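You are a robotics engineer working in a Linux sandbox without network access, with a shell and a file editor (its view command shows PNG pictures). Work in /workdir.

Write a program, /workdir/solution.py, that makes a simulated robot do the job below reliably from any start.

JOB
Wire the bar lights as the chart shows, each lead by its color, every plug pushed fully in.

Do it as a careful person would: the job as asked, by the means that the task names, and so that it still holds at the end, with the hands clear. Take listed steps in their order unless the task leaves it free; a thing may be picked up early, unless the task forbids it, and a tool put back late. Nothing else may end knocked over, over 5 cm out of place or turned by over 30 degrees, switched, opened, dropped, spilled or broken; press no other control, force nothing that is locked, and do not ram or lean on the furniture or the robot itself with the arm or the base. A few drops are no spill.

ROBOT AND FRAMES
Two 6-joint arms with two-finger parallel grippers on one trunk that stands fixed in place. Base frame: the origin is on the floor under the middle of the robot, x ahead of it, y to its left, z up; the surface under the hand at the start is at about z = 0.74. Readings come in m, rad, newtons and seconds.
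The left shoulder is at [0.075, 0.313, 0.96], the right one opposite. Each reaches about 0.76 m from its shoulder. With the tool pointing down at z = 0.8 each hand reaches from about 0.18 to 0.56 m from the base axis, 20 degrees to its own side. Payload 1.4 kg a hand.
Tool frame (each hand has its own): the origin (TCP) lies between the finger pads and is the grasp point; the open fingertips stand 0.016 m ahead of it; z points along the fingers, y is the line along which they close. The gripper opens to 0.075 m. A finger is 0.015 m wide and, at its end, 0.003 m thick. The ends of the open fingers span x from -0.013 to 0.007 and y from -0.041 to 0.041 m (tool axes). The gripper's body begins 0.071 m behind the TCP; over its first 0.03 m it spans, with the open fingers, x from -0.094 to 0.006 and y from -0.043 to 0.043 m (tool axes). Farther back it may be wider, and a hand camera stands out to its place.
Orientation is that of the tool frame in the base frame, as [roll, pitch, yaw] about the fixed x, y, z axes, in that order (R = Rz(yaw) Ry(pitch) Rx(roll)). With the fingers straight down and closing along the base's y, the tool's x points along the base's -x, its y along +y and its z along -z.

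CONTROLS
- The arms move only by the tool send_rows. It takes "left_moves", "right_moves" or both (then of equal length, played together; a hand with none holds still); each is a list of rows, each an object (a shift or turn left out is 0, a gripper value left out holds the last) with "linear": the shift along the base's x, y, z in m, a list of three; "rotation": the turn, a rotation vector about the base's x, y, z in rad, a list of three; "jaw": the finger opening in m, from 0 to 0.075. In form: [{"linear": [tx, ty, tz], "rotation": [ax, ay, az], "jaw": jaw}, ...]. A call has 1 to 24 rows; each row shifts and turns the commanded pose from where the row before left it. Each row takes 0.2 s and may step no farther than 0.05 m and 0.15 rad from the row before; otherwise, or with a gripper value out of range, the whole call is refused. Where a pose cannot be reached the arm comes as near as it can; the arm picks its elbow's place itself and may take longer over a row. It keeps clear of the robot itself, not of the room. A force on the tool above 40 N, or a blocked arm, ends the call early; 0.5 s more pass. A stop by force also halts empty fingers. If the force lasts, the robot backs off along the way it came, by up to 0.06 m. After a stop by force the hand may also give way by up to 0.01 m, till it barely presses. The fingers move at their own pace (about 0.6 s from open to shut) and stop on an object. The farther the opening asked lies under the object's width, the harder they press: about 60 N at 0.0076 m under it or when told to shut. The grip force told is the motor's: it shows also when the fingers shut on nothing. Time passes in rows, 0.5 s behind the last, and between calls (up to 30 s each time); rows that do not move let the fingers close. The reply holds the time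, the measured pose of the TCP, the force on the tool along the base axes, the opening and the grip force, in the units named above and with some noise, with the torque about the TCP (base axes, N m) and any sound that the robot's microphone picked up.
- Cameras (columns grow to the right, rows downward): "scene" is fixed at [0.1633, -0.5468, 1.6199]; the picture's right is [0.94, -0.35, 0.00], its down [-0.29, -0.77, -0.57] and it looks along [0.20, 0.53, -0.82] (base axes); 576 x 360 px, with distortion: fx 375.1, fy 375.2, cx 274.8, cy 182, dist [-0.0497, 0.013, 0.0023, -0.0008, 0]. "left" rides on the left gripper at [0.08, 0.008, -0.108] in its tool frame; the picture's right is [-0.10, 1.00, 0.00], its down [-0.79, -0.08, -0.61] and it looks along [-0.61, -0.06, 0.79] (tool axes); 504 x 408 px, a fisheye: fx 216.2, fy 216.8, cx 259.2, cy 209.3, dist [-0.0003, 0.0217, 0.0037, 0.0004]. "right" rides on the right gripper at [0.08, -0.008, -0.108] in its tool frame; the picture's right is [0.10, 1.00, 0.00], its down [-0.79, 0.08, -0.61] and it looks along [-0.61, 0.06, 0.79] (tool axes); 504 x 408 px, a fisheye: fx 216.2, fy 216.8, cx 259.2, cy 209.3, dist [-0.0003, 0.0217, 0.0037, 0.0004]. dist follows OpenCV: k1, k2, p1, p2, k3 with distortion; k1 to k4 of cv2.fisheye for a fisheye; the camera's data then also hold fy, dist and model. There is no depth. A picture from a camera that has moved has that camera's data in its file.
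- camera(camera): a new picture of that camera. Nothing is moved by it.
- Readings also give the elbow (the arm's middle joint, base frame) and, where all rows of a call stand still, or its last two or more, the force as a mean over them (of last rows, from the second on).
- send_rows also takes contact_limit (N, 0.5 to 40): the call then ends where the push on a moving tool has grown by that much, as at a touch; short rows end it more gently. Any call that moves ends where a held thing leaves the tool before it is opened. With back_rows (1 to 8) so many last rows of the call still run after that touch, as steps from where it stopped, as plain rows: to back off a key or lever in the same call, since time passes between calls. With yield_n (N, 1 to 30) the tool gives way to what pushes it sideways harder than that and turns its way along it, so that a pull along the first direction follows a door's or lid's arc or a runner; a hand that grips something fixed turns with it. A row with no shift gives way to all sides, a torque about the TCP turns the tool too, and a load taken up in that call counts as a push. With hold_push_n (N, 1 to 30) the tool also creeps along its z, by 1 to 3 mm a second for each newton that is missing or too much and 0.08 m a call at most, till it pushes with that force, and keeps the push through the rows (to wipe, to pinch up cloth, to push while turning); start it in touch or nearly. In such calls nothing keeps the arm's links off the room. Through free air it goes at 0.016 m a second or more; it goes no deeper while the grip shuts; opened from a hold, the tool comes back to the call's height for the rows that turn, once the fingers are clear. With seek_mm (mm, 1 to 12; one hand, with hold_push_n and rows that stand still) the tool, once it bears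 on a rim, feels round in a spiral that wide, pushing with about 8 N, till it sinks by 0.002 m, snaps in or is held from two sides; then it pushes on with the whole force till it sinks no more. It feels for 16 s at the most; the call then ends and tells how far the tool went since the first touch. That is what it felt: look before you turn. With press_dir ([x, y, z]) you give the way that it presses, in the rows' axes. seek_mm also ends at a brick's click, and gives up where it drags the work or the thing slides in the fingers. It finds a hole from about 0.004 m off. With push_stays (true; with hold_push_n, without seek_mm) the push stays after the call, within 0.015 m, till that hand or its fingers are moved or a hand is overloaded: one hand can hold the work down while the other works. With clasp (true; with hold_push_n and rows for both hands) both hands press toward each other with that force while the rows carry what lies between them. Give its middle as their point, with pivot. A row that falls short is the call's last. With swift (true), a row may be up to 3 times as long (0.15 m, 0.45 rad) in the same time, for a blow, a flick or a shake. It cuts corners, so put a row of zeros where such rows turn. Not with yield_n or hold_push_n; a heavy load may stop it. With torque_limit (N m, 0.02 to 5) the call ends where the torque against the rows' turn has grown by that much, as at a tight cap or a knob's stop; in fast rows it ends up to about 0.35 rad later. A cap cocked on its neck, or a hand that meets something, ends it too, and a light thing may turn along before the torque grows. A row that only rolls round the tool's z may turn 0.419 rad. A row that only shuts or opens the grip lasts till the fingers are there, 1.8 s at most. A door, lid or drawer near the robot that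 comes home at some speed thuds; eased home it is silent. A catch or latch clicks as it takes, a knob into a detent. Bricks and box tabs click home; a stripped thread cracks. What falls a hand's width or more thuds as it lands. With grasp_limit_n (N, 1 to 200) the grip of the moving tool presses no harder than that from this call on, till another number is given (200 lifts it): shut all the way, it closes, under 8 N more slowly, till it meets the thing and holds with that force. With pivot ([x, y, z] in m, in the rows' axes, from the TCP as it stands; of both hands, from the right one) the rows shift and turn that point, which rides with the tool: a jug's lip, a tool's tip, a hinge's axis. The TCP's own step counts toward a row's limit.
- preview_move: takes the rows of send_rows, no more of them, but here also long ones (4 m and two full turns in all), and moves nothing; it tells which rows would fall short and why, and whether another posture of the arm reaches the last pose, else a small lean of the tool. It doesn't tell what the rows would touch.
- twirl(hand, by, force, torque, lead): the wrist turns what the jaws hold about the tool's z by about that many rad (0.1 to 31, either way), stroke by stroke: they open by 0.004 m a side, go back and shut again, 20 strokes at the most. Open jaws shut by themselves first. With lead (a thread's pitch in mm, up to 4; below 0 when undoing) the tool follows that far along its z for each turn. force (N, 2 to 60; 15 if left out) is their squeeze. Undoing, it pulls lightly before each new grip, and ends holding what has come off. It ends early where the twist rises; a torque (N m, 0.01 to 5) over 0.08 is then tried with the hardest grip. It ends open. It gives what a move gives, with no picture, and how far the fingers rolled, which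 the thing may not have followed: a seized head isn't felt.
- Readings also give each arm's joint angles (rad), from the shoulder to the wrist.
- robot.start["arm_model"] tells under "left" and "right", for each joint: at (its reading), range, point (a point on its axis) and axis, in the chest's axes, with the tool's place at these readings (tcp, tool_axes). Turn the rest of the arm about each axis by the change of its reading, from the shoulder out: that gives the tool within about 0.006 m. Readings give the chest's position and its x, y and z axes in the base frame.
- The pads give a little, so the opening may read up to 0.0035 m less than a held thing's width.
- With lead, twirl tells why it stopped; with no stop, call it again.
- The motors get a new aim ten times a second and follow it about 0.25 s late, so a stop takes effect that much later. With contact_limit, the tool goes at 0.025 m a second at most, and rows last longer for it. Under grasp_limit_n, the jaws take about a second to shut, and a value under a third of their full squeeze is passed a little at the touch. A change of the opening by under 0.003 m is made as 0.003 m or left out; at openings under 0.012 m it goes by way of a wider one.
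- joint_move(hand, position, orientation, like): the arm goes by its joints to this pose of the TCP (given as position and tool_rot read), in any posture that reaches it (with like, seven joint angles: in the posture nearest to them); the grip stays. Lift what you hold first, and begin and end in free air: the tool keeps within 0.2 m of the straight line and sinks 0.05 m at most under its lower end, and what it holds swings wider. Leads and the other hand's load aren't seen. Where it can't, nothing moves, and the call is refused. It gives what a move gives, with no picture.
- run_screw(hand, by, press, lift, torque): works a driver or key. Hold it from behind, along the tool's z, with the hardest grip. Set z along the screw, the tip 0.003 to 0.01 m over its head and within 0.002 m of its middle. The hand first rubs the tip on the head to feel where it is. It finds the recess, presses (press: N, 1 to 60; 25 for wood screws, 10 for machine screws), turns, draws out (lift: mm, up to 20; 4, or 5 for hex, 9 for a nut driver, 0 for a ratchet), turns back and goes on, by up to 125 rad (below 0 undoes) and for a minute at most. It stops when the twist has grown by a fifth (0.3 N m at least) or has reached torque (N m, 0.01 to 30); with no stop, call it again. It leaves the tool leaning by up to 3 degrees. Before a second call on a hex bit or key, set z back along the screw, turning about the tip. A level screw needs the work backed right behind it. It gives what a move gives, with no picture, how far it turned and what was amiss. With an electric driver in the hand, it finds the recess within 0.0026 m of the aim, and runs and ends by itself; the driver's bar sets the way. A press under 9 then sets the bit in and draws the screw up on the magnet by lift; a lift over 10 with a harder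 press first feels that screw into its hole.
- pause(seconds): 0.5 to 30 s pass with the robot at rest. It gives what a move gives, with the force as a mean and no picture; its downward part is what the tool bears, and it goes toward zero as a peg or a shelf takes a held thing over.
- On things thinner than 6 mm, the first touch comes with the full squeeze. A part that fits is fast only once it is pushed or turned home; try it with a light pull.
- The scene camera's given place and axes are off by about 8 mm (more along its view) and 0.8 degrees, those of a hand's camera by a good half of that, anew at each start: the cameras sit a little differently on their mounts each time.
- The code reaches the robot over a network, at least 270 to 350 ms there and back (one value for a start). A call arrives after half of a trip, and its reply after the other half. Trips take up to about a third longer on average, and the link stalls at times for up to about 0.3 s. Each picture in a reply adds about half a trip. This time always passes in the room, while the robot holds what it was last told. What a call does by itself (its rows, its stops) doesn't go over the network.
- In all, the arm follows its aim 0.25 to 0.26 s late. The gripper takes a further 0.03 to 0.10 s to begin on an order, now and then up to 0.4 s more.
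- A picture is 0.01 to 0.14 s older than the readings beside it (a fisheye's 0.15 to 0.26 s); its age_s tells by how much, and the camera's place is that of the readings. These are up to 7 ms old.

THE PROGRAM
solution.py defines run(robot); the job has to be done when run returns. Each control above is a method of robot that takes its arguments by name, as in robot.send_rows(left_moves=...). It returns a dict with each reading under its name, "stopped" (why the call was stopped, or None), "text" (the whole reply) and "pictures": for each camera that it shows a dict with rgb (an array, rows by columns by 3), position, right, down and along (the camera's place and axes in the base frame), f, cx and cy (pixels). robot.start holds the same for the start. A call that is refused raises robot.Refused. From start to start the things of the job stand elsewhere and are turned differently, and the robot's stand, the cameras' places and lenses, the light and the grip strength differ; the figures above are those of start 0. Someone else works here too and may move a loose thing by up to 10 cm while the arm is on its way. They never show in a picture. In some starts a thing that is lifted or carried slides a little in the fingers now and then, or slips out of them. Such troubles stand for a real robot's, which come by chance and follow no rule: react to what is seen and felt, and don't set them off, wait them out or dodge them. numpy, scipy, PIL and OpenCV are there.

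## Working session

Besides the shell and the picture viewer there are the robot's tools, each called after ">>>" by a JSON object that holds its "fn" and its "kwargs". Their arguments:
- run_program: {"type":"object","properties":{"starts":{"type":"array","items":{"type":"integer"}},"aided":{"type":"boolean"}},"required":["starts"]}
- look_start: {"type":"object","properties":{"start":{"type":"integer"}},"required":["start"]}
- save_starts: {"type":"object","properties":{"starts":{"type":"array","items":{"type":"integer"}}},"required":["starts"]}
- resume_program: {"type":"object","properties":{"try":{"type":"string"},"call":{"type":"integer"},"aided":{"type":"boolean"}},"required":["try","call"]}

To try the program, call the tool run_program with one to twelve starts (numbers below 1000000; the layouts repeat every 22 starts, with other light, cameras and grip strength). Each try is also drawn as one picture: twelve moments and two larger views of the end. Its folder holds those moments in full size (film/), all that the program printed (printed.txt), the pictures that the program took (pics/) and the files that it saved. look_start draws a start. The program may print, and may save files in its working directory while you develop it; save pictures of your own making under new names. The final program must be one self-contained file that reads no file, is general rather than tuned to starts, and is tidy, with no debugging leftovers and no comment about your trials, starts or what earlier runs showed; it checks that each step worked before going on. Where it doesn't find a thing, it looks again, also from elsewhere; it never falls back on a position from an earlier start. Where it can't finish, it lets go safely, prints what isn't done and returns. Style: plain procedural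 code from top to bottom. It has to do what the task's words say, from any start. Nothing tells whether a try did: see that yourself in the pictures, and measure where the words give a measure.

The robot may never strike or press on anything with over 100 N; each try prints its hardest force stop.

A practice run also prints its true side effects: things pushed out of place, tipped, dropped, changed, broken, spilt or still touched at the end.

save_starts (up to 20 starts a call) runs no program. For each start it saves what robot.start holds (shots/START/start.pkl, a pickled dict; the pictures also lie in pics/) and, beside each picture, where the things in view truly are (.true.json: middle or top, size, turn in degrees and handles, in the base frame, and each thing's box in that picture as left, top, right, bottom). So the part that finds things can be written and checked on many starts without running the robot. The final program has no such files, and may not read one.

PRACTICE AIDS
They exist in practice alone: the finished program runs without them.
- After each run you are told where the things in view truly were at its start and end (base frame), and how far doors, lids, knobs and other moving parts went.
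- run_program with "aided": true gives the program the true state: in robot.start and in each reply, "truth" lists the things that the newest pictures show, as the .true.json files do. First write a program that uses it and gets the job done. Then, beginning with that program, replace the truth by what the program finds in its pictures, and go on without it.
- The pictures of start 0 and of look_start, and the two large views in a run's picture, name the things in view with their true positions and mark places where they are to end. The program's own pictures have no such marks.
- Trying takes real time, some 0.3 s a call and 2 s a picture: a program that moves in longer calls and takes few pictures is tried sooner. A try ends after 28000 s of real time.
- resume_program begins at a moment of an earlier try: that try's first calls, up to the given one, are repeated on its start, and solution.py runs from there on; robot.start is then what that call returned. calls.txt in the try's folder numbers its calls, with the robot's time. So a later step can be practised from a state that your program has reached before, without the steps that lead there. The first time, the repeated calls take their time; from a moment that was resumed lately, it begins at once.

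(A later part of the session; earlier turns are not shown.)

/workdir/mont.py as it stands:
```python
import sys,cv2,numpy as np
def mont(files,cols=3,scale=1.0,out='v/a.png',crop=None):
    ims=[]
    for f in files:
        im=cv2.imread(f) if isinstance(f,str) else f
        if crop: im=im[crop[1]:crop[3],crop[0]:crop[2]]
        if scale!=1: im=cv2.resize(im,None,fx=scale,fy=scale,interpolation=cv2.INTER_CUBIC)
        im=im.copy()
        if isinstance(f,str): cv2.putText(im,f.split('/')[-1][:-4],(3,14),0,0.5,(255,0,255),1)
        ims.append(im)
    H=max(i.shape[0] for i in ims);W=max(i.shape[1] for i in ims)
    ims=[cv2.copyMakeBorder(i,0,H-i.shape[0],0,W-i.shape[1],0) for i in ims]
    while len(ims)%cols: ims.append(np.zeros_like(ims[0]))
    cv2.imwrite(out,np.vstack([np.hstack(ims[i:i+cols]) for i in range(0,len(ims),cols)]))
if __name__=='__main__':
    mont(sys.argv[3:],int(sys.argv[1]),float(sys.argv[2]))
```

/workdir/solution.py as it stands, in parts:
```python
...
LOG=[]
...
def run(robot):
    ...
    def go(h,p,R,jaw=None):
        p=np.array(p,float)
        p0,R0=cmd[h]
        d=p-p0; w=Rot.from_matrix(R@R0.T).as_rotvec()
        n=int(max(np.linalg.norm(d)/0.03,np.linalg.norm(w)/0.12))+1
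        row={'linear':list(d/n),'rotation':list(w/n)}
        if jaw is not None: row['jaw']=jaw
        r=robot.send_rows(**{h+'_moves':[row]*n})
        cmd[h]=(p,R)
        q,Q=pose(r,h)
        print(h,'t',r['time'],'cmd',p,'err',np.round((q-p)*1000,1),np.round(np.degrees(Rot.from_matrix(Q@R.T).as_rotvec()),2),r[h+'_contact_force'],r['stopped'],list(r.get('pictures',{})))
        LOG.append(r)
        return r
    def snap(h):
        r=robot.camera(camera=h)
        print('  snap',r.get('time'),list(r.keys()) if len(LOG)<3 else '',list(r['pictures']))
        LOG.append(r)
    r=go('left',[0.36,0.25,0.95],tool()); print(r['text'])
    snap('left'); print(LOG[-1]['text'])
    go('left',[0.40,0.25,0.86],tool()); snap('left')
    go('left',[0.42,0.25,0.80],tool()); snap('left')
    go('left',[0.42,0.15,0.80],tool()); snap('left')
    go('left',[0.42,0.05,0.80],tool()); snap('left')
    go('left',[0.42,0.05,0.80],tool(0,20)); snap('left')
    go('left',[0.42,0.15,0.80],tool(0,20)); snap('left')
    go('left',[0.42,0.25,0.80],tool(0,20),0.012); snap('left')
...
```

View /workdir/v/a.png

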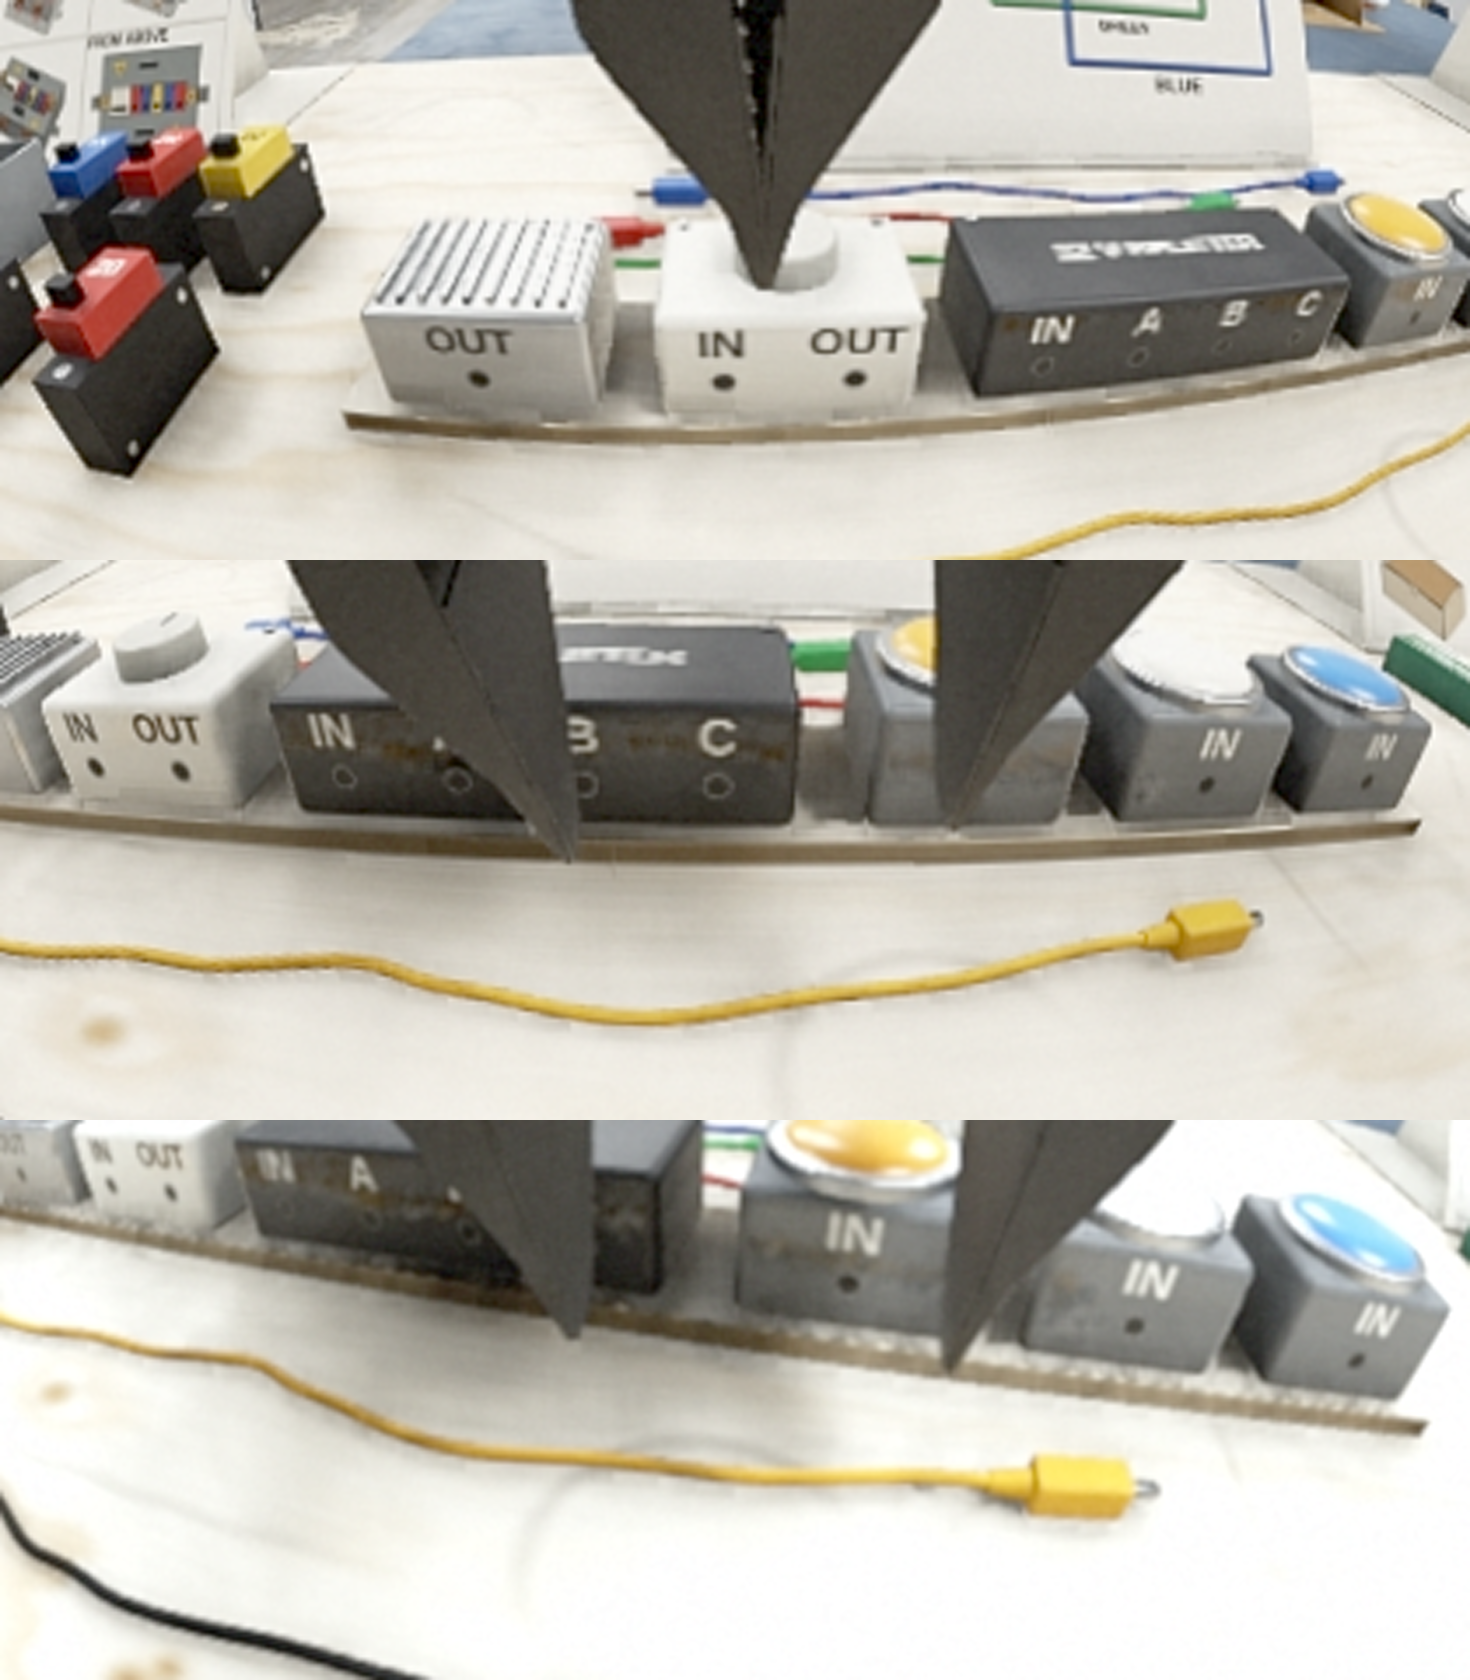

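```bash
cd /workdir; cat > kin.py <<'EOF'
import numpy as np, pickle
from scipy.spatial.transform import Rotation as Rot
J=[0,1,3,4,5,6]
def rotv(w):
    a=np.linalg.norm(w)
    if a<1e-12: return np.eye(3)
    k=w/a; K=np.array([[0,-k[2],k[1]],[k[2],0,-k[0]],[-k[1],k[0],0]])
    return np.eye(3)+np.sin(a)*K+(1-np.cos(a))*K@K
def logr(R): return Rot.from_matrix(R).as_rotvec()
def model(start,h):
    m=start['arm_model'][h]
    c=np.array(start['chest position'])
    ax=np.array(m['axis'])[J]; ax/=np.linalg.norm(ax,axis=1)[:,None]
    U,_,V=np.linalg.svd(np.array(m['tool_axes']).T)
    return dict(at=np.array(m['at'])[J],rng=np.array(m['range'])[J],pt=np.array(m['point'])[J]+c,ax=ax,tcp=np.array(m['tcp'])+c,R=U@V)
def fk(m,q):
    R=np.eye(3);t=np.zeros(3);A=[];P=[]
    for i in range(6):
        A.append(R@m['ax'][i]);P.append(R@m['pt'][i]+t)
        Q=rotv(m['ax'][i]*(q[i]-m['at'][i]))
        t=R@(m['pt'][i]-Q@m['pt'][i])+t;R=R@Q
    p=R@m['tcp']+t
    A=np.array(A);P=np.array(P)
    return p,R@m['R'],np.vstack([np.cross(A,p-P).T,A.T])
def ik(m,p,R,q):
    q=q.copy()
    for it in range(60):
        a,B,Jm=fk(m,q)
        e=np.r_[p-a,0.2*logr(R@B.T)];Jm[3:]*=0.2
        if np.linalg.norm(e)<2e-5:break
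        dq=np.linalg.solve(Jm.T@Jm+1e-5*np.eye(6),Jm.T@e)
        dq*=min(1,0.4/np.abs(dq).max())
        q=np.clip(q+dq,m['rng'][:,0],m['rng'][:,1])
    return q,np.linalg.norm(e)
def pose(r,h):
    return np.array(r[h+'_position']), Rot.from_euler('xyz',r[h+'_tool_rot']).as_matrix()
def tool(yaw=0,pitch=0,roll=0):
    return Rot.from_euler('xyz',[roll,-pitch,yaw],degrees=True).as_matrix()@np.diag([-1.,1,-1])
EOF
cat > t1.py <<'EOF'
from kin import *
np.set_printoptions(precision=1,suppress=True,linewidth=200)
S=pickle.load(open('shots/0/start.pkl','rb'))
L=[r for r in pickle.load(open('runs/004_start0/log.pkl','rb')) if 'time' in r]
C=[('left',[0.36,0.25,0.95],tool()),('left',[0.40,0.25,0.86],tool()),('left',[0.42,0.25,0.80],tool()),('left',[0.42,0.15,0.80],tool()),('left',[0.42,0.05,0.80],tool()),('left',[0.42,0.05,0.80],tool(0,20)),('left',[0.42,0.15,0.80],tool(0,20)),('left',[0.42,0.25,0.80],tool(0,20)),('left',[0.42,0.25,0.85],tool(0,20)),('right',[0.36,-0.15,0.95],tool()),('right',[0.42,-0.1,0.80],tool()),('right',[0.42,0.0,0.80],tool(0,20)),('right',[0.42,0.05,0.85],tool(80,20)),('right',[0.42,0.1,0.85],tool(80,35))]
prev={h:np.array(S[h+'_joint angles'])[J] for h in ('left','right')}
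for r,(h,p,R) in zip(L,C):
    m=model(S,h);q=np.array(r[h+'_joint angles'])[J]
    a,B,_=fk(m,q);b,Q=pose(r,h)
    qc,e=ik(m,np.array(p),R,q)
    print(h,'fk',(a-b)*1e3,'move',(qc-prev[h])*1e3,'lag',(qc-q)*1e3,round(e,4));prev[h]=q
print(L[0].keys())
print(pickle.load(open('runs/004_start0/log.pkl','rb'))[1]['truth'])
EOF
python3 t1.py
```

```text
left fk [ 0.1 -0.   0.4] move [ 872.4  213.5 -133.4  -72.4   -3.2  865.5] lag [  3.4  12.5 -13.4 -11.4  10.8   8.5] 0.0
left fk [-0.1 -0.2  0. ] move [ -11.5  238.9   30.9 -282.2   10.8   -6.4] lag [ -4.5  15.9   9.9 -13.2  10.8  -3.4] 0.0
left fk [-0.   0.  -0.1] move [ -10.8  182.6   -3.3 -166.7   10.8   -9.8] lag [ -2.8  12.6   0.7 -11.7  10.8  -3.8] 0.0
left fk [0.3 0.  0.3] move [ 229.6   95.4 -147.    53.3   10.8  228.6] lag [  1.6  17.4 -16.   13.3  11.8   9.6] 0.0
left fk [0.3 0.4 0.4] move [ 200.2  193.6 -342.   163.    11.8  208.2] lag [  1.2  15.6 -12.    9.   13.8   8.2] 0.0
left fk [-0.1 -0.2 -0.2] move [  74.8 -255.   473.  -491.8  216.    52.6] lag [  0.8 -20.   19.  -14.8  10.    1.6] 0.0
left fk [0.4 0.5 0.2] move [-216.3 -185.6  303.4 -169.2  -55.2 -208.5] lag [ -4.3 -17.6  11.4 -12.2 -15.2  -5.5] 0.0
left fk [-0.  -0.   0.1] move [-270.8 -105.6  154.7  -91.1 -103.  -258.3] lag [  1.2 -16.6  11.7 -16.1  -8.   -5.3] 0.0
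left fk [-0.2 -0.   0.1] move [   1.2 -125.1  -69.9  174.    -8.    -5.3] lag [  1.2 -13.1 -11.9  15.  -10.   -5.3] 0.0
right fk [-0.1  0.1  0.5] move [ 851.2  289.5 -255.6  -45.3    4.8  847.1] lag [  6.2  11.5 -12.6   9.7   6.8  11.1] 0.0
right fk [ 0.4 -0.3  0.1] move [  54.7  452.8 -117.1 -327.2    6.8   59.6] lag [  5.7  14.8 -16.1  -5.2   6.8   9.6] 0.0
right fk [-0.4 -0.1 -0.2] move [ 262.5  -40.8   75.1 -308.7  233.4  235.8] lag [  2.5 -16.8   3.1 -13.7   6.4   8.8] 0.0
right fk [0.3 0.1 0.1] move [   38.8    54.   -330.6   233.8  -426.9 -1290.9] lag [  3.8  14.  -10.6  11.8  -9.9  -7.9] 0.0
right fk [ 0.1 -0.3  0.2] move [  24.7  -44.9  162.1 -335.9 -144.3   74.4] lag [  3.7 -14.9  -0.9  -5.9 -11.3   6.4] 0.0
dict_keys(['stopped', 'text', 'time', 'left_position', 'left_tool_rot', 'left_contact_force', 'left_moment', 'left_grip_width', 'left_gripper_force', 'left_joint angles', 'left_elbow', 'right_position', 'right_tool_rot', 'right_contact_force', 'right_moment', 'right_grip_width', 'right_gripper_force', 'right_joint angles', 'right_elbow', "left joints allow a turn about the tool's z of", 'chest position', 'chest axes', 'truth', 'pictures'])
[{'name': 'black lead', 'centre': [0.344, 0.192, 0.743], 'corners': [[0.345, 0.363, 0.746], [0.345, 0.363, 0.746], [0.343, 0.021, 0.746], [0.343, 0.021, 0.746]], 'top_z': 0.746}, {'name': 'black plug', 'centre': [0.345, 0.384, 0.746], 'size': [0.012, 0.012, 0.046], 'yaw': -31.0, 'tilt': 90, 'foot_top_z': [0.74, 0.752]}, {'name': 'black plug', 'centre': [0.343, 0.001, 0.746], 'size': [0.012, 0.012, 0.046], 'yaw': -9.0, 'tilt': 90, 'foot_top_z': [0.74, 0.752]}, {'name': 'yellow lead', 'centre': [0.41, 0.105, 0.743], 'corners': [[0.401, 0.276, 0.746], [0.401, 0.276, 0.746], [0.419, -0.066, 0.746], [0.419, -0.066, 0.746]], 'top_z':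 0.746}, {'name': 'yellow plug', 'centre': [0.4, 0.296, 0.746], 'size': [0.012, 0.012, 0.046], 'yaw': -36.0, 'tilt': 90, 'foot_top_z': [0.74, 0.752]}, {'name': 'yellow plug', 'centre': [0.421, -0.087, 0.746], 'size': [0.012, 0.012, 0.046], 'yaw': -55.0, 'tilt': 90, 'foot_top_z': [0.74, 0.752]}, {'name': 'green lead', 'centre': [0.568, 0.192, 0.744], 'corners': [[0.568, 0.362, 0.746], [0.568, 0.362, 0.746], [0.588, 0.023, 0.746], [0.588, 0.023, 0.746]], 'top_z': 0.746}, {'name': 'green plug', 'centre': [0.572, 0.383, 0.746], 'size': [0.012, 0.012, 0.046], 'yaw': -104.0, 'tilt': 90, 'foot_top_z': [0.74, 0.752]}, {'name': 'green plug', 'centre': [0.592, 0.002, 0.746], 'size': [0.012, 0.012, 0.046], 'yaw': -80.0, 'tilt': 89, 'foot_top_z': [0.74, 0.752]}, {'name': 'red lead', 'centre': [0.577, 0.119, 0.743], 'corners': [[0.584, 0.288, 0.746], [0.548, -0.049, 0.746], [0.548, -0.049, 0.746], [0.584, 0.288, 0.746]], 'top_z': 0.746}, {'name': 'red plug', 'centre': [0.581, 0.308, 0.746], 'size': [0.012, 0.012, 0.046], 'yaw': -172.0, 'tilt': 90, 'foot_top_z': [0.74, 0.752]}, {'name': 'red plug', 'centre': [0.544, -0.069, 0.746], 'size': [0.012, 0.012, 0.046], 'yaw': 7.0, 'tilt': 90, 'foot_top_z': [0.74, 0.752]}, {'name': 'blue lead', 'centre': [0.618, 0.089, 0.743], 'corners': [[0.619, 0.26, 0.746], [0.619, 0.26, 0.746], [0.618, -0.082, 0.746], [0.618, -0.082, 0.746]], 'top_z': 0.746}, {'name': 'blue plug', 'centre': [0.619, 0.28, 0.746], 'size': [0.012, 0.012, 0.046], 'yaw': 13.0, 'tilt': 90, 'foot_top_z': [0.74, 0.752]}, {'name': 'blue plug', 'centre': [0.618, -0.103, 0.746], 'size': [0.012, 0.012, 0.046], 'yaw': 11.0, 'tilt': 90, 'foot_top_z': [0.74, 0.752]}, {'name': 'brown mailer left front ear', 'centre': [0.327, -0.493, 0.741], 'handles': [[0.331, -0.476, 0.741]], 'moves': 'turns',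 'axis': [1.0, 0.0, 0.0], 'pivot': [0.325, -0.515, 0.741], 'now': -0.0, 'shut_open': [90.0, 0.0]}]
```

```bash
cd /workdir; python3 - <<'EOF'
s=open('solution.py').read()
i=s.index("    r=go('left',[0.36,0.25,0.95]")
s=s[:i]+'''    go('right',[0.25,-0.45,0.98],tool(),0.0)
    for p,R in [([0.36,0.25,0.95],tool()),([0.45,0.2,0.95],tool(0,-10)),([0.47,0.1,0.95],tool(0,-10)),([0.45,0.33,0.86],tool(0,25)),([0.45,0.22,0.85],tool(0,30)),([0.45,0.12,0.85],tool(0,30)),([0.45,0.02,0.85],tool(0,30)),([0.45,-0.08,0.85],tool(0,35)),([0.45,-0.15,0.85],tool(-25,35)),([0.52,0.3,0.88],tool(60,0)),([0.56,0.3,0.86],tool(90,0,20)),([0.56,0.3,0.90],tool(0,0)),([0.54,0.15,0.86],tool(-80,0,-15))]:
        go('left',p,R,0.0); snap('left')
    go('left',[0.3,0.4,0.98],tool())
    for p,R in [([0.36,-0.1,0.95],tool()),([0.45,-0.15,0.85],tool(0,30)),([0.45,-0.05,0.85],tool(0,30)),([0.45,0.05,0.85],tool(0,35)),([0.54,-0.1,0.88],tool(0,10)),([0.56,-0.12,0.86],tool(-80,0,-20))]:
        go('right',p,R,0.0); snap('right')
    snap('scene')
    pickle.dump(LOG,open('log.pkl','wb'))
'''
s=s.replace("n=int(max(np.linalg.norm(d)/0.03,np.linalg.norm(w)/0.12))+1","n=int(max(np.linalg.norm(d)/0.03,np.linalg.norm(w)/0.14))+1")
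s=s.replace("        print(h,'t'","        if 0: print(h,'t'").replace("        print('  snap'","        if 0: print('  snap'")
open('solution.py','w').write(s)
EOF
```

```text
(no output)
```

>>> {"fn": "run_program", "kwargs": {"starts": [0,22], "aided": true}}

```text
start 0: the program ran to its end; ended at 54 s after 41 calls; force stops 0; side effects: none; picture: runs/005_start0/film.png
truly, at the start (base frame, m): black lead middle [0.344, 0.192, 0.743]; black plug middle [0.345, 0.384, 0.746], turned -31.0 degrees; black plug middle [0.343, 0.001, 0.746], turned -9.0 degrees; yellow lead middle [0.41, 0.105, 0.743]; yellow plug middle [0.4, 0.296, 0.746], turned -36.0 degrees; yellow plug middle [0.421, -0.087, 0.746], turned -55.0 degrees; green lead middle [0.568, 0.192, 0.744]; green plug middle [0.572, 0.383, 0.746], turned -104.0 degrees; green plug middle [0.592, 0.002, 0.746], turned -80.0 degrees; red lead middle [0.577, 0.119, 0.743]; red plug middle [0.581, 0.308, 0.746], turned -172.0 degrees; red plug middle [0.544, -0.069, 0.746], turned 7.0 degrees; blue lead middle [0.618, 0.089, 0.743]; blue plug middle [0.619, 0.28, 0.746], turned 13.0 degrees; blue plug middle [0.618, -0.103, 0.746], turned 11.0 degrees; brown mailer left front ear middle [0.327, -0.493, 0.741], turned to -0.0 degrees (shut 90.0, open 0.0)
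truly, at the end (base frame, m): black lead middle [0.344, 0.192, 0.743]; black plug middle [0.345, 0.384, 0.746], turned -31.0 degrees; black plug middle [0.343, 0.001, 0.746], turned -9.0 degrees; yellow lead middle [0.41, 0.105, 0.743]; yellow plug middle [0.4, 0.296, 0.746], turned -36.0 degrees; yellow plug middle [0.421, -0.087, 0.746], turned -55.0 degrees; green lead middle [0.568, 0.192, 0.744]; green plug middle [0.572, 0.383, 0.746], turned -104.0 degrees; green plug middle [0.592, 0.002, 0.746], turned -80.0 degrees; red lead middle [0.577, 0.119, 0.743]; red plug middle [0.581, 0.308, 0.746], turned -172.0 degrees; red plug middle [0.544, -0.069, 0.746], turned 7.0 degrees; blue lead middle [0.618, 0.089, 0.743]; blue plug middle [0.619, 0.28, 0.746], turned 13.0 degrees; blue plug middle [0.618, -0.103, 0.746], turned 11.0 degrees; main breaker middle [0.35, 0.57, 0.774], turned -90.0 degrees
truly, parts that move: brown mailer left front ear turns from 90 (shut) to 0 (open) degrees: -0 at the start, -0 to -0 on the way, -0 at the end

start 22: the program ran to its end; ended at 52 s after 41 calls; force stops 0; side effects: none; picture: runs/005_start22/film.png
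truly, at the start (base frame, m): black lead middle [0.344, 0.192, 0.743]; black plug middle [0.345, 0.384, 0.746], turned -31.0 degrees; black plug middle [0.343, 0.001, 0.746], turned -9.0 degrees; yellow lead middle [0.41, 0.105, 0.743]; yellow plug middle [0.4, 0.296, 0.746], turned -36.0 degrees; yellow plug middle [0.421, -0.087, 0.746], turned -55.0 degrees; green lead middle [0.568, 0.192, 0.744]; green plug middle [0.572, 0.383, 0.746], turned -104.0 degrees; green plug middle [0.592, 0.002, 0.746], turned -80.0 degrees; red lead middle [0.577, 0.119, 0.743]; red plug middle [0.581, 0.308, 0.746], turned -172.0 degrees; red plug middle [0.544, -0.069, 0.746], turned 7.0 degrees; blue lead middle [0.618, 0.089, 0.743]; blue plug middle [0.619, 0.28, 0.746], turned 13.0 degrees; blue plug middle [0.618, -0.103, 0.746], turned 11.0 degrees; brown mailer left front ear middle [0.327, -0.493, 0.741], turned to -0.0 degrees (shut 90.0, open 0.0)
truly, at the end (base frame, m): black lead middle [0.344, 0.192, 0.743]; black plug middle [0.345, 0.384, 0.746], turned -31.0 degrees; black plug middle [0.343, 0.001, 0.746], turned -9.0 degrees; yellow lead middle [0.41, 0.105, 0.743]; yellow plug middle [0.4, 0.296, 0.746], turned -36.0 degrees; yellow plug middle [0.421, -0.087, 0.746], turned -55.0 degrees; green lead middle [0.568, 0.192, 0.744]; green plug middle [0.572, 0.383, 0.746], turned -104.0 degrees; green plug middle [0.592, 0.002, 0.746], turned -80.0 degrees; red lead middle [0.577, 0.119, 0.743]; red plug middle [0.581, 0.308, 0.746], turned -172.0 degrees; red plug middle [0.544, -0.069, 0.746], turned 7.0 degrees; blue lead middle [0.618, 0.089, 0.743]; blue plug middle [0.619, 0.28, 0.746], turned 13.0 degrees; blue plug middle [0.618, -0.103, 0.746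], turned 11.0 degrees; wiring chart middle [0.744, 0.08, 0.873], turned -90.0 degrees
truly, parts that move: brown mailer left front ear turns from 90 (shut) to 0 (open) degrees: -0 at the start, -0 to -0 on the way, -0 at the end
```

```bash
cd /workdir; ls runs; python3 mont.py 4 1 $(ls runs/*_start22/pics/*_{left,right}.png | grep -v 000_ | head -16)
```

```text
002_start1
004_start0
005_start0
005_start22
```

View /workdir/v/a.png

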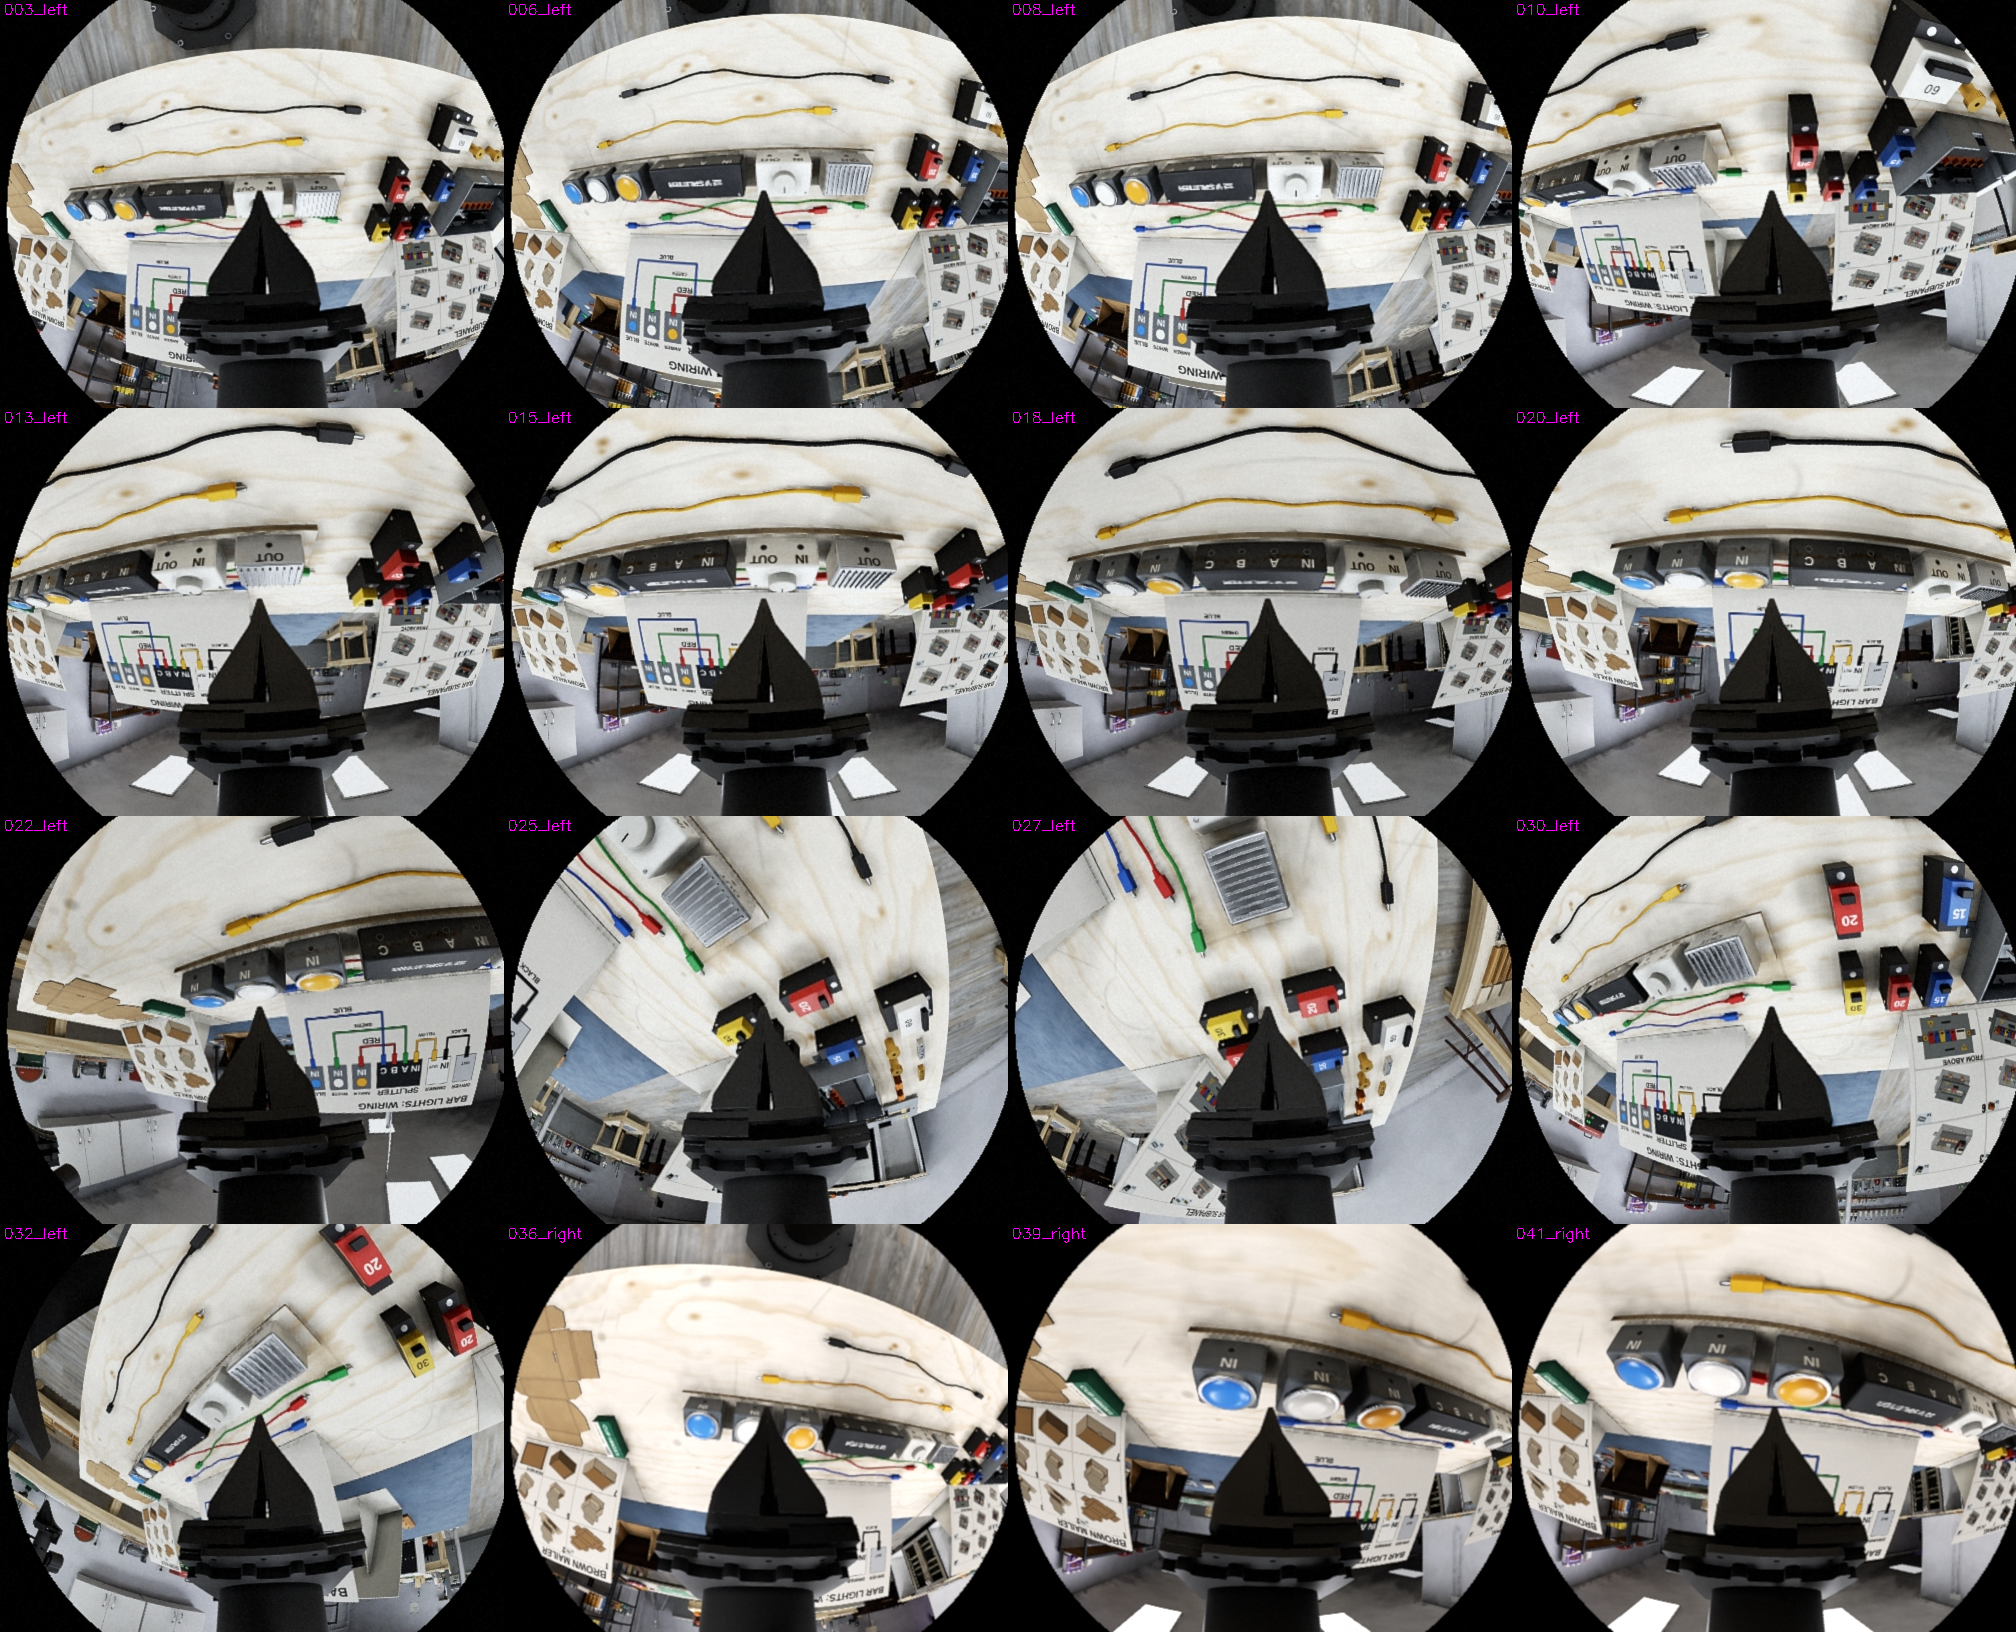

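```bash
cd /workdir; python3 -c "
import pickle
L=[r for r in pickle.load(open('runs/005_start22/log.pkl','rb')) if 'time' in r]
for r in L[:16]:
    print(r['left_position'],r['left_tool_rot'],r['left_joint angles'],r['stopped'],[l for l in r['text'].split('\n') if not l.startswith(('left_','right_','chest','time','left joints','right joints'))])
"
```

```text
[0.2341, 0.498, 0.9812] [3.126, -0.007, -3.133] [-0.728, 0.08, 0.0, 1.738, 1.318, 1.588, -0.719] None []
[0.3549, 0.2562, 0.9517] [3.136, -0.014, 3.136] [0.131, 0.283, 0.0, 1.614, 1.258, 1.574, 0.126] None []
[0.4239, 0.2211, 0.9531] [3.135, -0.106, 3.14] [0.187, 0.696, 0.0, 1.014, 1.536, 1.559, 0.183] None ['left hand out of reach, approached as far as the arm can: row 3 (row 3: joint 4 at its end (1 is at the shoulder); short by 0.006 m and 0.017 rad)']
[0.4239, 0.2109, 0.951] [3.135, -0.105, 3.136] [0.209, 0.705, 0.0, 1.007, 1.532, 1.557, 0.202] None ['left hand out of reach, approached as far as the arm can: row 1 (row 1: joint 4 at its end (1 is at the shoulder); short by 0.017 m and 0.0 rad)']
[0.4061, 0.4384, 0.859] [3.136, 0.489, -3.135] [-0.421, 0.244, 0.0, 2.079, 0.365, 1.386, -0.37] None []
[0.4052, 0.3265, 0.8467] [-3.131, 0.572, 3.138] [-0.096, 0.117, 0.0, 2.328, 0.127, 1.506, -0.086] None []
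[0.4016, 0.2282, 0.8487] [-3.133, 0.588, 3.138] [0.241, 0.115, 0.0, 2.325, 0.124, 1.693, 0.197] None []
[0.4024, 0.1295, 0.8492] [-3.128, 0.59, -3.141] [0.531, 0.25, 0.0, 2.15, 0.211, 1.845, 0.452] None []
[0.4009, 0.0271, 0.8508] [-3.122, 0.674, -3.138] [0.784, 0.424, 0.0, 1.92, 0.271, 2.012, 0.66] None []
[0.3997, -0.0374, 0.8491] [3.129, 0.663, 2.709] [0.843, 0.525, 0.0, 1.785, 0.213, 1.831, 0.332] None []
[0.4712, 0.4092, 0.8808] [-3.14, 0.075, -2.103] [-0.309, 0.721, 0.0, 1.229, 1.134, 1.62, 0.728] None []
[0.4914, 0.4066, 0.8669] [2.953, 0.027, -1.829] [-0.283, 1.061, 0.0, 0.689, 1.541, 1.689, 1.042] None ['left hand out of reach, approached as far as the arm can: row 3 (row 3: joint 4 at its end (1 is at the shoulder); short by 0.004 m and 0.035 rad)']
[0.4924, 0.4091, 0.8948] [-2.98, 0.098, 2.92] [-0.271, 0.925, 0.0, 0.817, 1.391, 1.382, -0.499] None []
[0.4889, 0.3545, 0.8986] [-2.913, 0.113, 2.428] [-0.14, 0.942, 0.0, 0.777, 1.524, 1.337, -0.878] None ['left hand out of reach, approached as far as the arm can: row 5 (row 5: joint 4 at its end (1 is at the shoulder); short by 0.013 m and 0.122 rad)']
[0.2456, 0.6011, 1.0132] [-3.1, 0.279, -2.512] [-1.04, 0.257, 0.0, 1.389, 1.257, 1.422, -0.398] None []
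[0.2456, 0.6013, 1.0133] [-3.1, 0.279, -2.51] [-1.04, 0.257, 0.0, 1.389, 1.255, 1.422, -0.398] None []
```

```bash
cd /workdir; cat >> t1.py <<'EOF'
X=[];Y=[]
for r,(h,p,R) in zip(L,C):
    m=model(S,h);q=np.array(r[h+'_joint angles'])[J]
    qc,e=ik(m,np.array(p),R,q)
    tau=-fk(m,q)[2].T@np.r_[r[h+'_contact_force'],r[h+'_moment']]
    X.append(qc-q);Y.append(tau)
X=np.array(X);Y=np.array(Y)
np.set_printoptions(precision=3)
k=(X*Y).sum(0)/(X*X).sum(0);print('kp',k,'res mrad',(Y/k-X).std(0)*1e3); print(Y)
EOF
python3 t1.py | tail -16
cat > cam.py <<'EOF'
import numpy as np, cv2, json
from kin import rotv, logr
def load(f):
    c=json.load(open(f[:-4]+'.json')); c['rgb']=cv2.imread(f)[...,::-1].copy(); return c
def campose(c):
    U,_,V=np.linalg.svd(np.array([c['right'],c['down'],c['along']]).T)
    T=np.eye(4);T[:3,:3]=U@V;T[:3,3]=c['position'];return T
def proj(c,T,P):
    Q=(np.asarray(P,float)-T[:3,3])@T[:3,:3]
    k=c['dist']
    if c['model']=='fisheye':
        r=np.hypot(Q[...,0],Q[...,1])+1e-12;t=np.arctan2(r,Q[...,2]);t2=t*t
        s=t*(1+t2*(k[0]+t2*(k[1]+t2*(k[2]+t2*k[3]))))/r
        x,y=Q[...,0]*s,Q[...,1]*s
    else:
        a,b=Q[...,0]/Q[...,2],Q[...,1]/Q[...,2];r2=a*a+b*b
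        s=1+r2*(k[0]+r2*(k[1]+r2*k[4]))
        x=a*s+2*k[2]*a*b+k[3]*(r2+2*a*a);y=b*s+k[2]*(r2+2*b*b)+2*k[3]*a*b
    return np.stack([c['f']*x+c['cx'],c['fy']*y+c['cy']],-1)
def rays(c,T,uv):
    uv=np.asarray(uv,float);k=c['dist']
    x=(uv[...,0]-c['cx'])/c['f'];y=(uv[...,1]-c['cy'])/c['fy']
    d=np.hypot(x,y)+1e-12;t=d.copy()
    for i in range(12):
        t2=t*t;t=d/(1+t2*(k[0]+t2*(k[1]+t2*(k[2]+t2*k[3]))))
    return np.stack([x/d*np.sin(t),y/d*np.sin(t),np.cos(t)],-1)@T[:3,:3].T
def nudge(T,x):
    N=T.copy();N[:3,:3]=rotv(x[3:6])@T[:3,:3];N[:3,3]+=x[:3];return N
def sample(im,uv):
    return cv2.remap(im,uv[...,0].astype(np.float32),uv[...,1].astype(np.float32),cv2.INTER_CUBIC)
EOF
python3 - <<'EOF'
import sys; sys.path.insert(0,'/workdir')
from cam import *; from mont import mont
import glob
fs=[f for f in sorted(glob.glob('/workdir/runs/005_start0/pics/*t.png')) if '000_' not in f]
print([f.split('/')[-1] for f in fs])
T=[t for t in json.load(open('/workdir/shots/0/pics/000_scene.true.json'))['things'] if 'plug' in t['name']]
P=np.array([t['centre'] for t in T])
ims=[]
for f in [fs[i] for i in (1,5,6,7,14,15)]:
    c=load(f);im=cv2.resize(c['rgb'][...,::-1],None,fx=2,fy=2,interpolation=cv2.INTER_CUBIC)
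    for u in proj(c,campose(c),P): cv2.circle(im,tuple(np.int32(u*2+.5)),3,(255,0,255),-1)
    ims.append(im[:520])
mont(ims,2,1,'/workdir/v/a.png')
EOF
```

```text
[{'name': 'black lead', 'centre': [0.344, 0.192, 0.743], 'corners': [[0.345, 0.363, 0.746], [0.345, 0.363, 0.746], [0.343, 0.021, 0.746], [0.343, 0.021, 0.746]], 'top_z': 0.746}, {'name': 'black plug', 'centre': [0.345, 0.384, 0.746], 'size': [0.012, 0.012, 0.046], 'yaw': -31.0, 'tilt': 90, 'foot_top_z': [0.74, 0.752]}, {'name': 'black plug', 'centre': [0.343, 0.001, 0.746], 'size': [0.012, 0.012, 0.046], 'yaw': -9.0, 'tilt': 90, 'foot_top_z': [0.74, 0.752]}, {'name': 'yellow lead', 'centre': [0.41, 0.105, 0.743], 'corners': [[0.401, 0.276, 0.746], [0.401, 0.276, 0.746], [0.419, -0.066, 0.746], [0.419, -0.066, 0.746]], 'top_z': 0.746}, {'name': 'yellow plug', 'centre': [0.4, 0.296, 0.746], 'size': [0.012, 0.012, 0.046], 'yaw': -36.0, 'tilt': 90, 'foot_top_z': [0.74, 0.752]}, {'name': 'yellow plug', 'centre': [0.421, -0.087, 0.746], 'size': [0.012, 0.012, 0.046], 'yaw': -55.0, 'tilt': 90, 'foot_top_z': [0.74, 0.752]}, {'name': 'green lead', 'centre': [0.568, 0.192, 0.744], 'corners': [[0.568, 0.362, 0.746], [0.568, 0.362, 0.746], [0.588, 0.023, 0.746], [0.588, 0.023, 0.746]], 'top_z': 0.746}, {'name': 'green plug', 'centre': [0.572, 0.383, 0.746], 'size': [0.012, 0.012, 0.046], 'yaw': -104.0, 'tilt': 90, 'foot_top_z': [0.74, 0.752]}, {'name': 'green plug', 'centre': [0.592, 0.002, 0.746], 'size': [0.012, 0.012, 0.046], 'yaw': -80.0, 'tilt': 89, 'foot_top_z': [0.74, 0.752]}, {'name': 'red lead', 'centre': [0.577, 0.119, 0.743], 'corners': [[0.584, 0.288, 0.746], [0.548, -0.049, 0.746], [0.548, -0.049, 0.746], [0.584, 0.288, 0.746]], 'top_z': 0.746}, {'name': 'red plug', 'centre': [0.581, 0.308, 0.746], 'size':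 [0.012, 0.012, 0.046], 'yaw': -172.0, 'tilt': 90, 'foot_top_z': [0.74, 0.752]}, {'name': 'red plug', 'centre': [0.544, -0.069, 0.746], 'size': [0.012, 0.012, 0.046], 'yaw': 7.0, 'tilt': 90, 'foot_top_z': [0.74, 0.752]}, {'name': 'blue lead', 'centre': [0.618, 0.089, 0.743], 'corners': [[0.619, 0.26, 0.746], [0.619, 0.26, 0.746], [0.618, -0.082, 0.746], [0.618, -0.082, 0.746]], 'top_z': 0.746}, {'name': 'blue plug', 'centre': [0.619, 0.28, 0.746], 'size': [0.012, 0.012, 0.046], 'yaw': 13.0, 'tilt': 90, 'foot_top_z': [0.74, 0.752]}, {'name': 'blue plug', 'centre': [0.618, -0.103, 0.746], 'size': [0.012, 0.012, 0.046], 'yaw': 11.0, 'tilt': 90, 'foot_top_z': [0.74, 0.752]}, {'name': 'brown mailer left front ear', 'centre': [0.327, -0.493, 0.741], 'handles': [[0.331, -0.476, 0.741]], 'moves': 'turns', 'axis': [1.0, 0.0, 0.0], 'pivot': [0.325, -0.515, 0.741], 'now': -0.0, 'shut_open': [90.0, 0.0]}]
kp [ 11.859 -14.265  94.514 -27.12    4.284  15.81 ] res mrad [21.662 39.103  9.368 32.593 25.396  4.04 ]
[[ 0.094 -0.53  -1.65  -1.086 -0.098  0.107]
 [ 0.033  0.316 -0.183 -0.43  -0.002  0.012]
 [-0.162  0.395 -0.214 -0.493  0.083 -0.035]
 [-0.307 -0.616 -1.589 -1.137  0.126  0.135]
 [-0.332 -1.346 -2.527 -1.877  0.077  0.233]
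 [-0.239  0.351  1.181  0.835  0.125 -0.033]
 [-0.176  0.288  1.182  0.796  0.067 -0.131]
 [-0.017  0.412  1.332  0.82  -0.054 -0.063]
 [-0.22  -0.706 -1.11  -0.541  0.099 -0.114]
 [-0.031 -0.752 -2.155 -1.463 -0.074  0.206]
 [-0.161 -0.595 -1.819 -1.501  0.029  0.138]
 [-0.134 -0.791 -0.902 -0.498  0.077  0.087]
 [ 0.178  0.22   0.43   0.324 -0.07  -0.002]
 [ 0.748  0.558  1.688  1.302 -0.326  0.242]]
['003_left.png', '006_left.png', '008_left.png', '010_left.png', '013_left.png', '015_left.png', '018_left.png', '020_left.png', '022_left.png', '025_left.png', '027_left.png', '030_left.png', '032_left.png', '036_right.png', '039_right.png', '041_right.png', '043_right.png', '046_right.png', '048_right.png']
```

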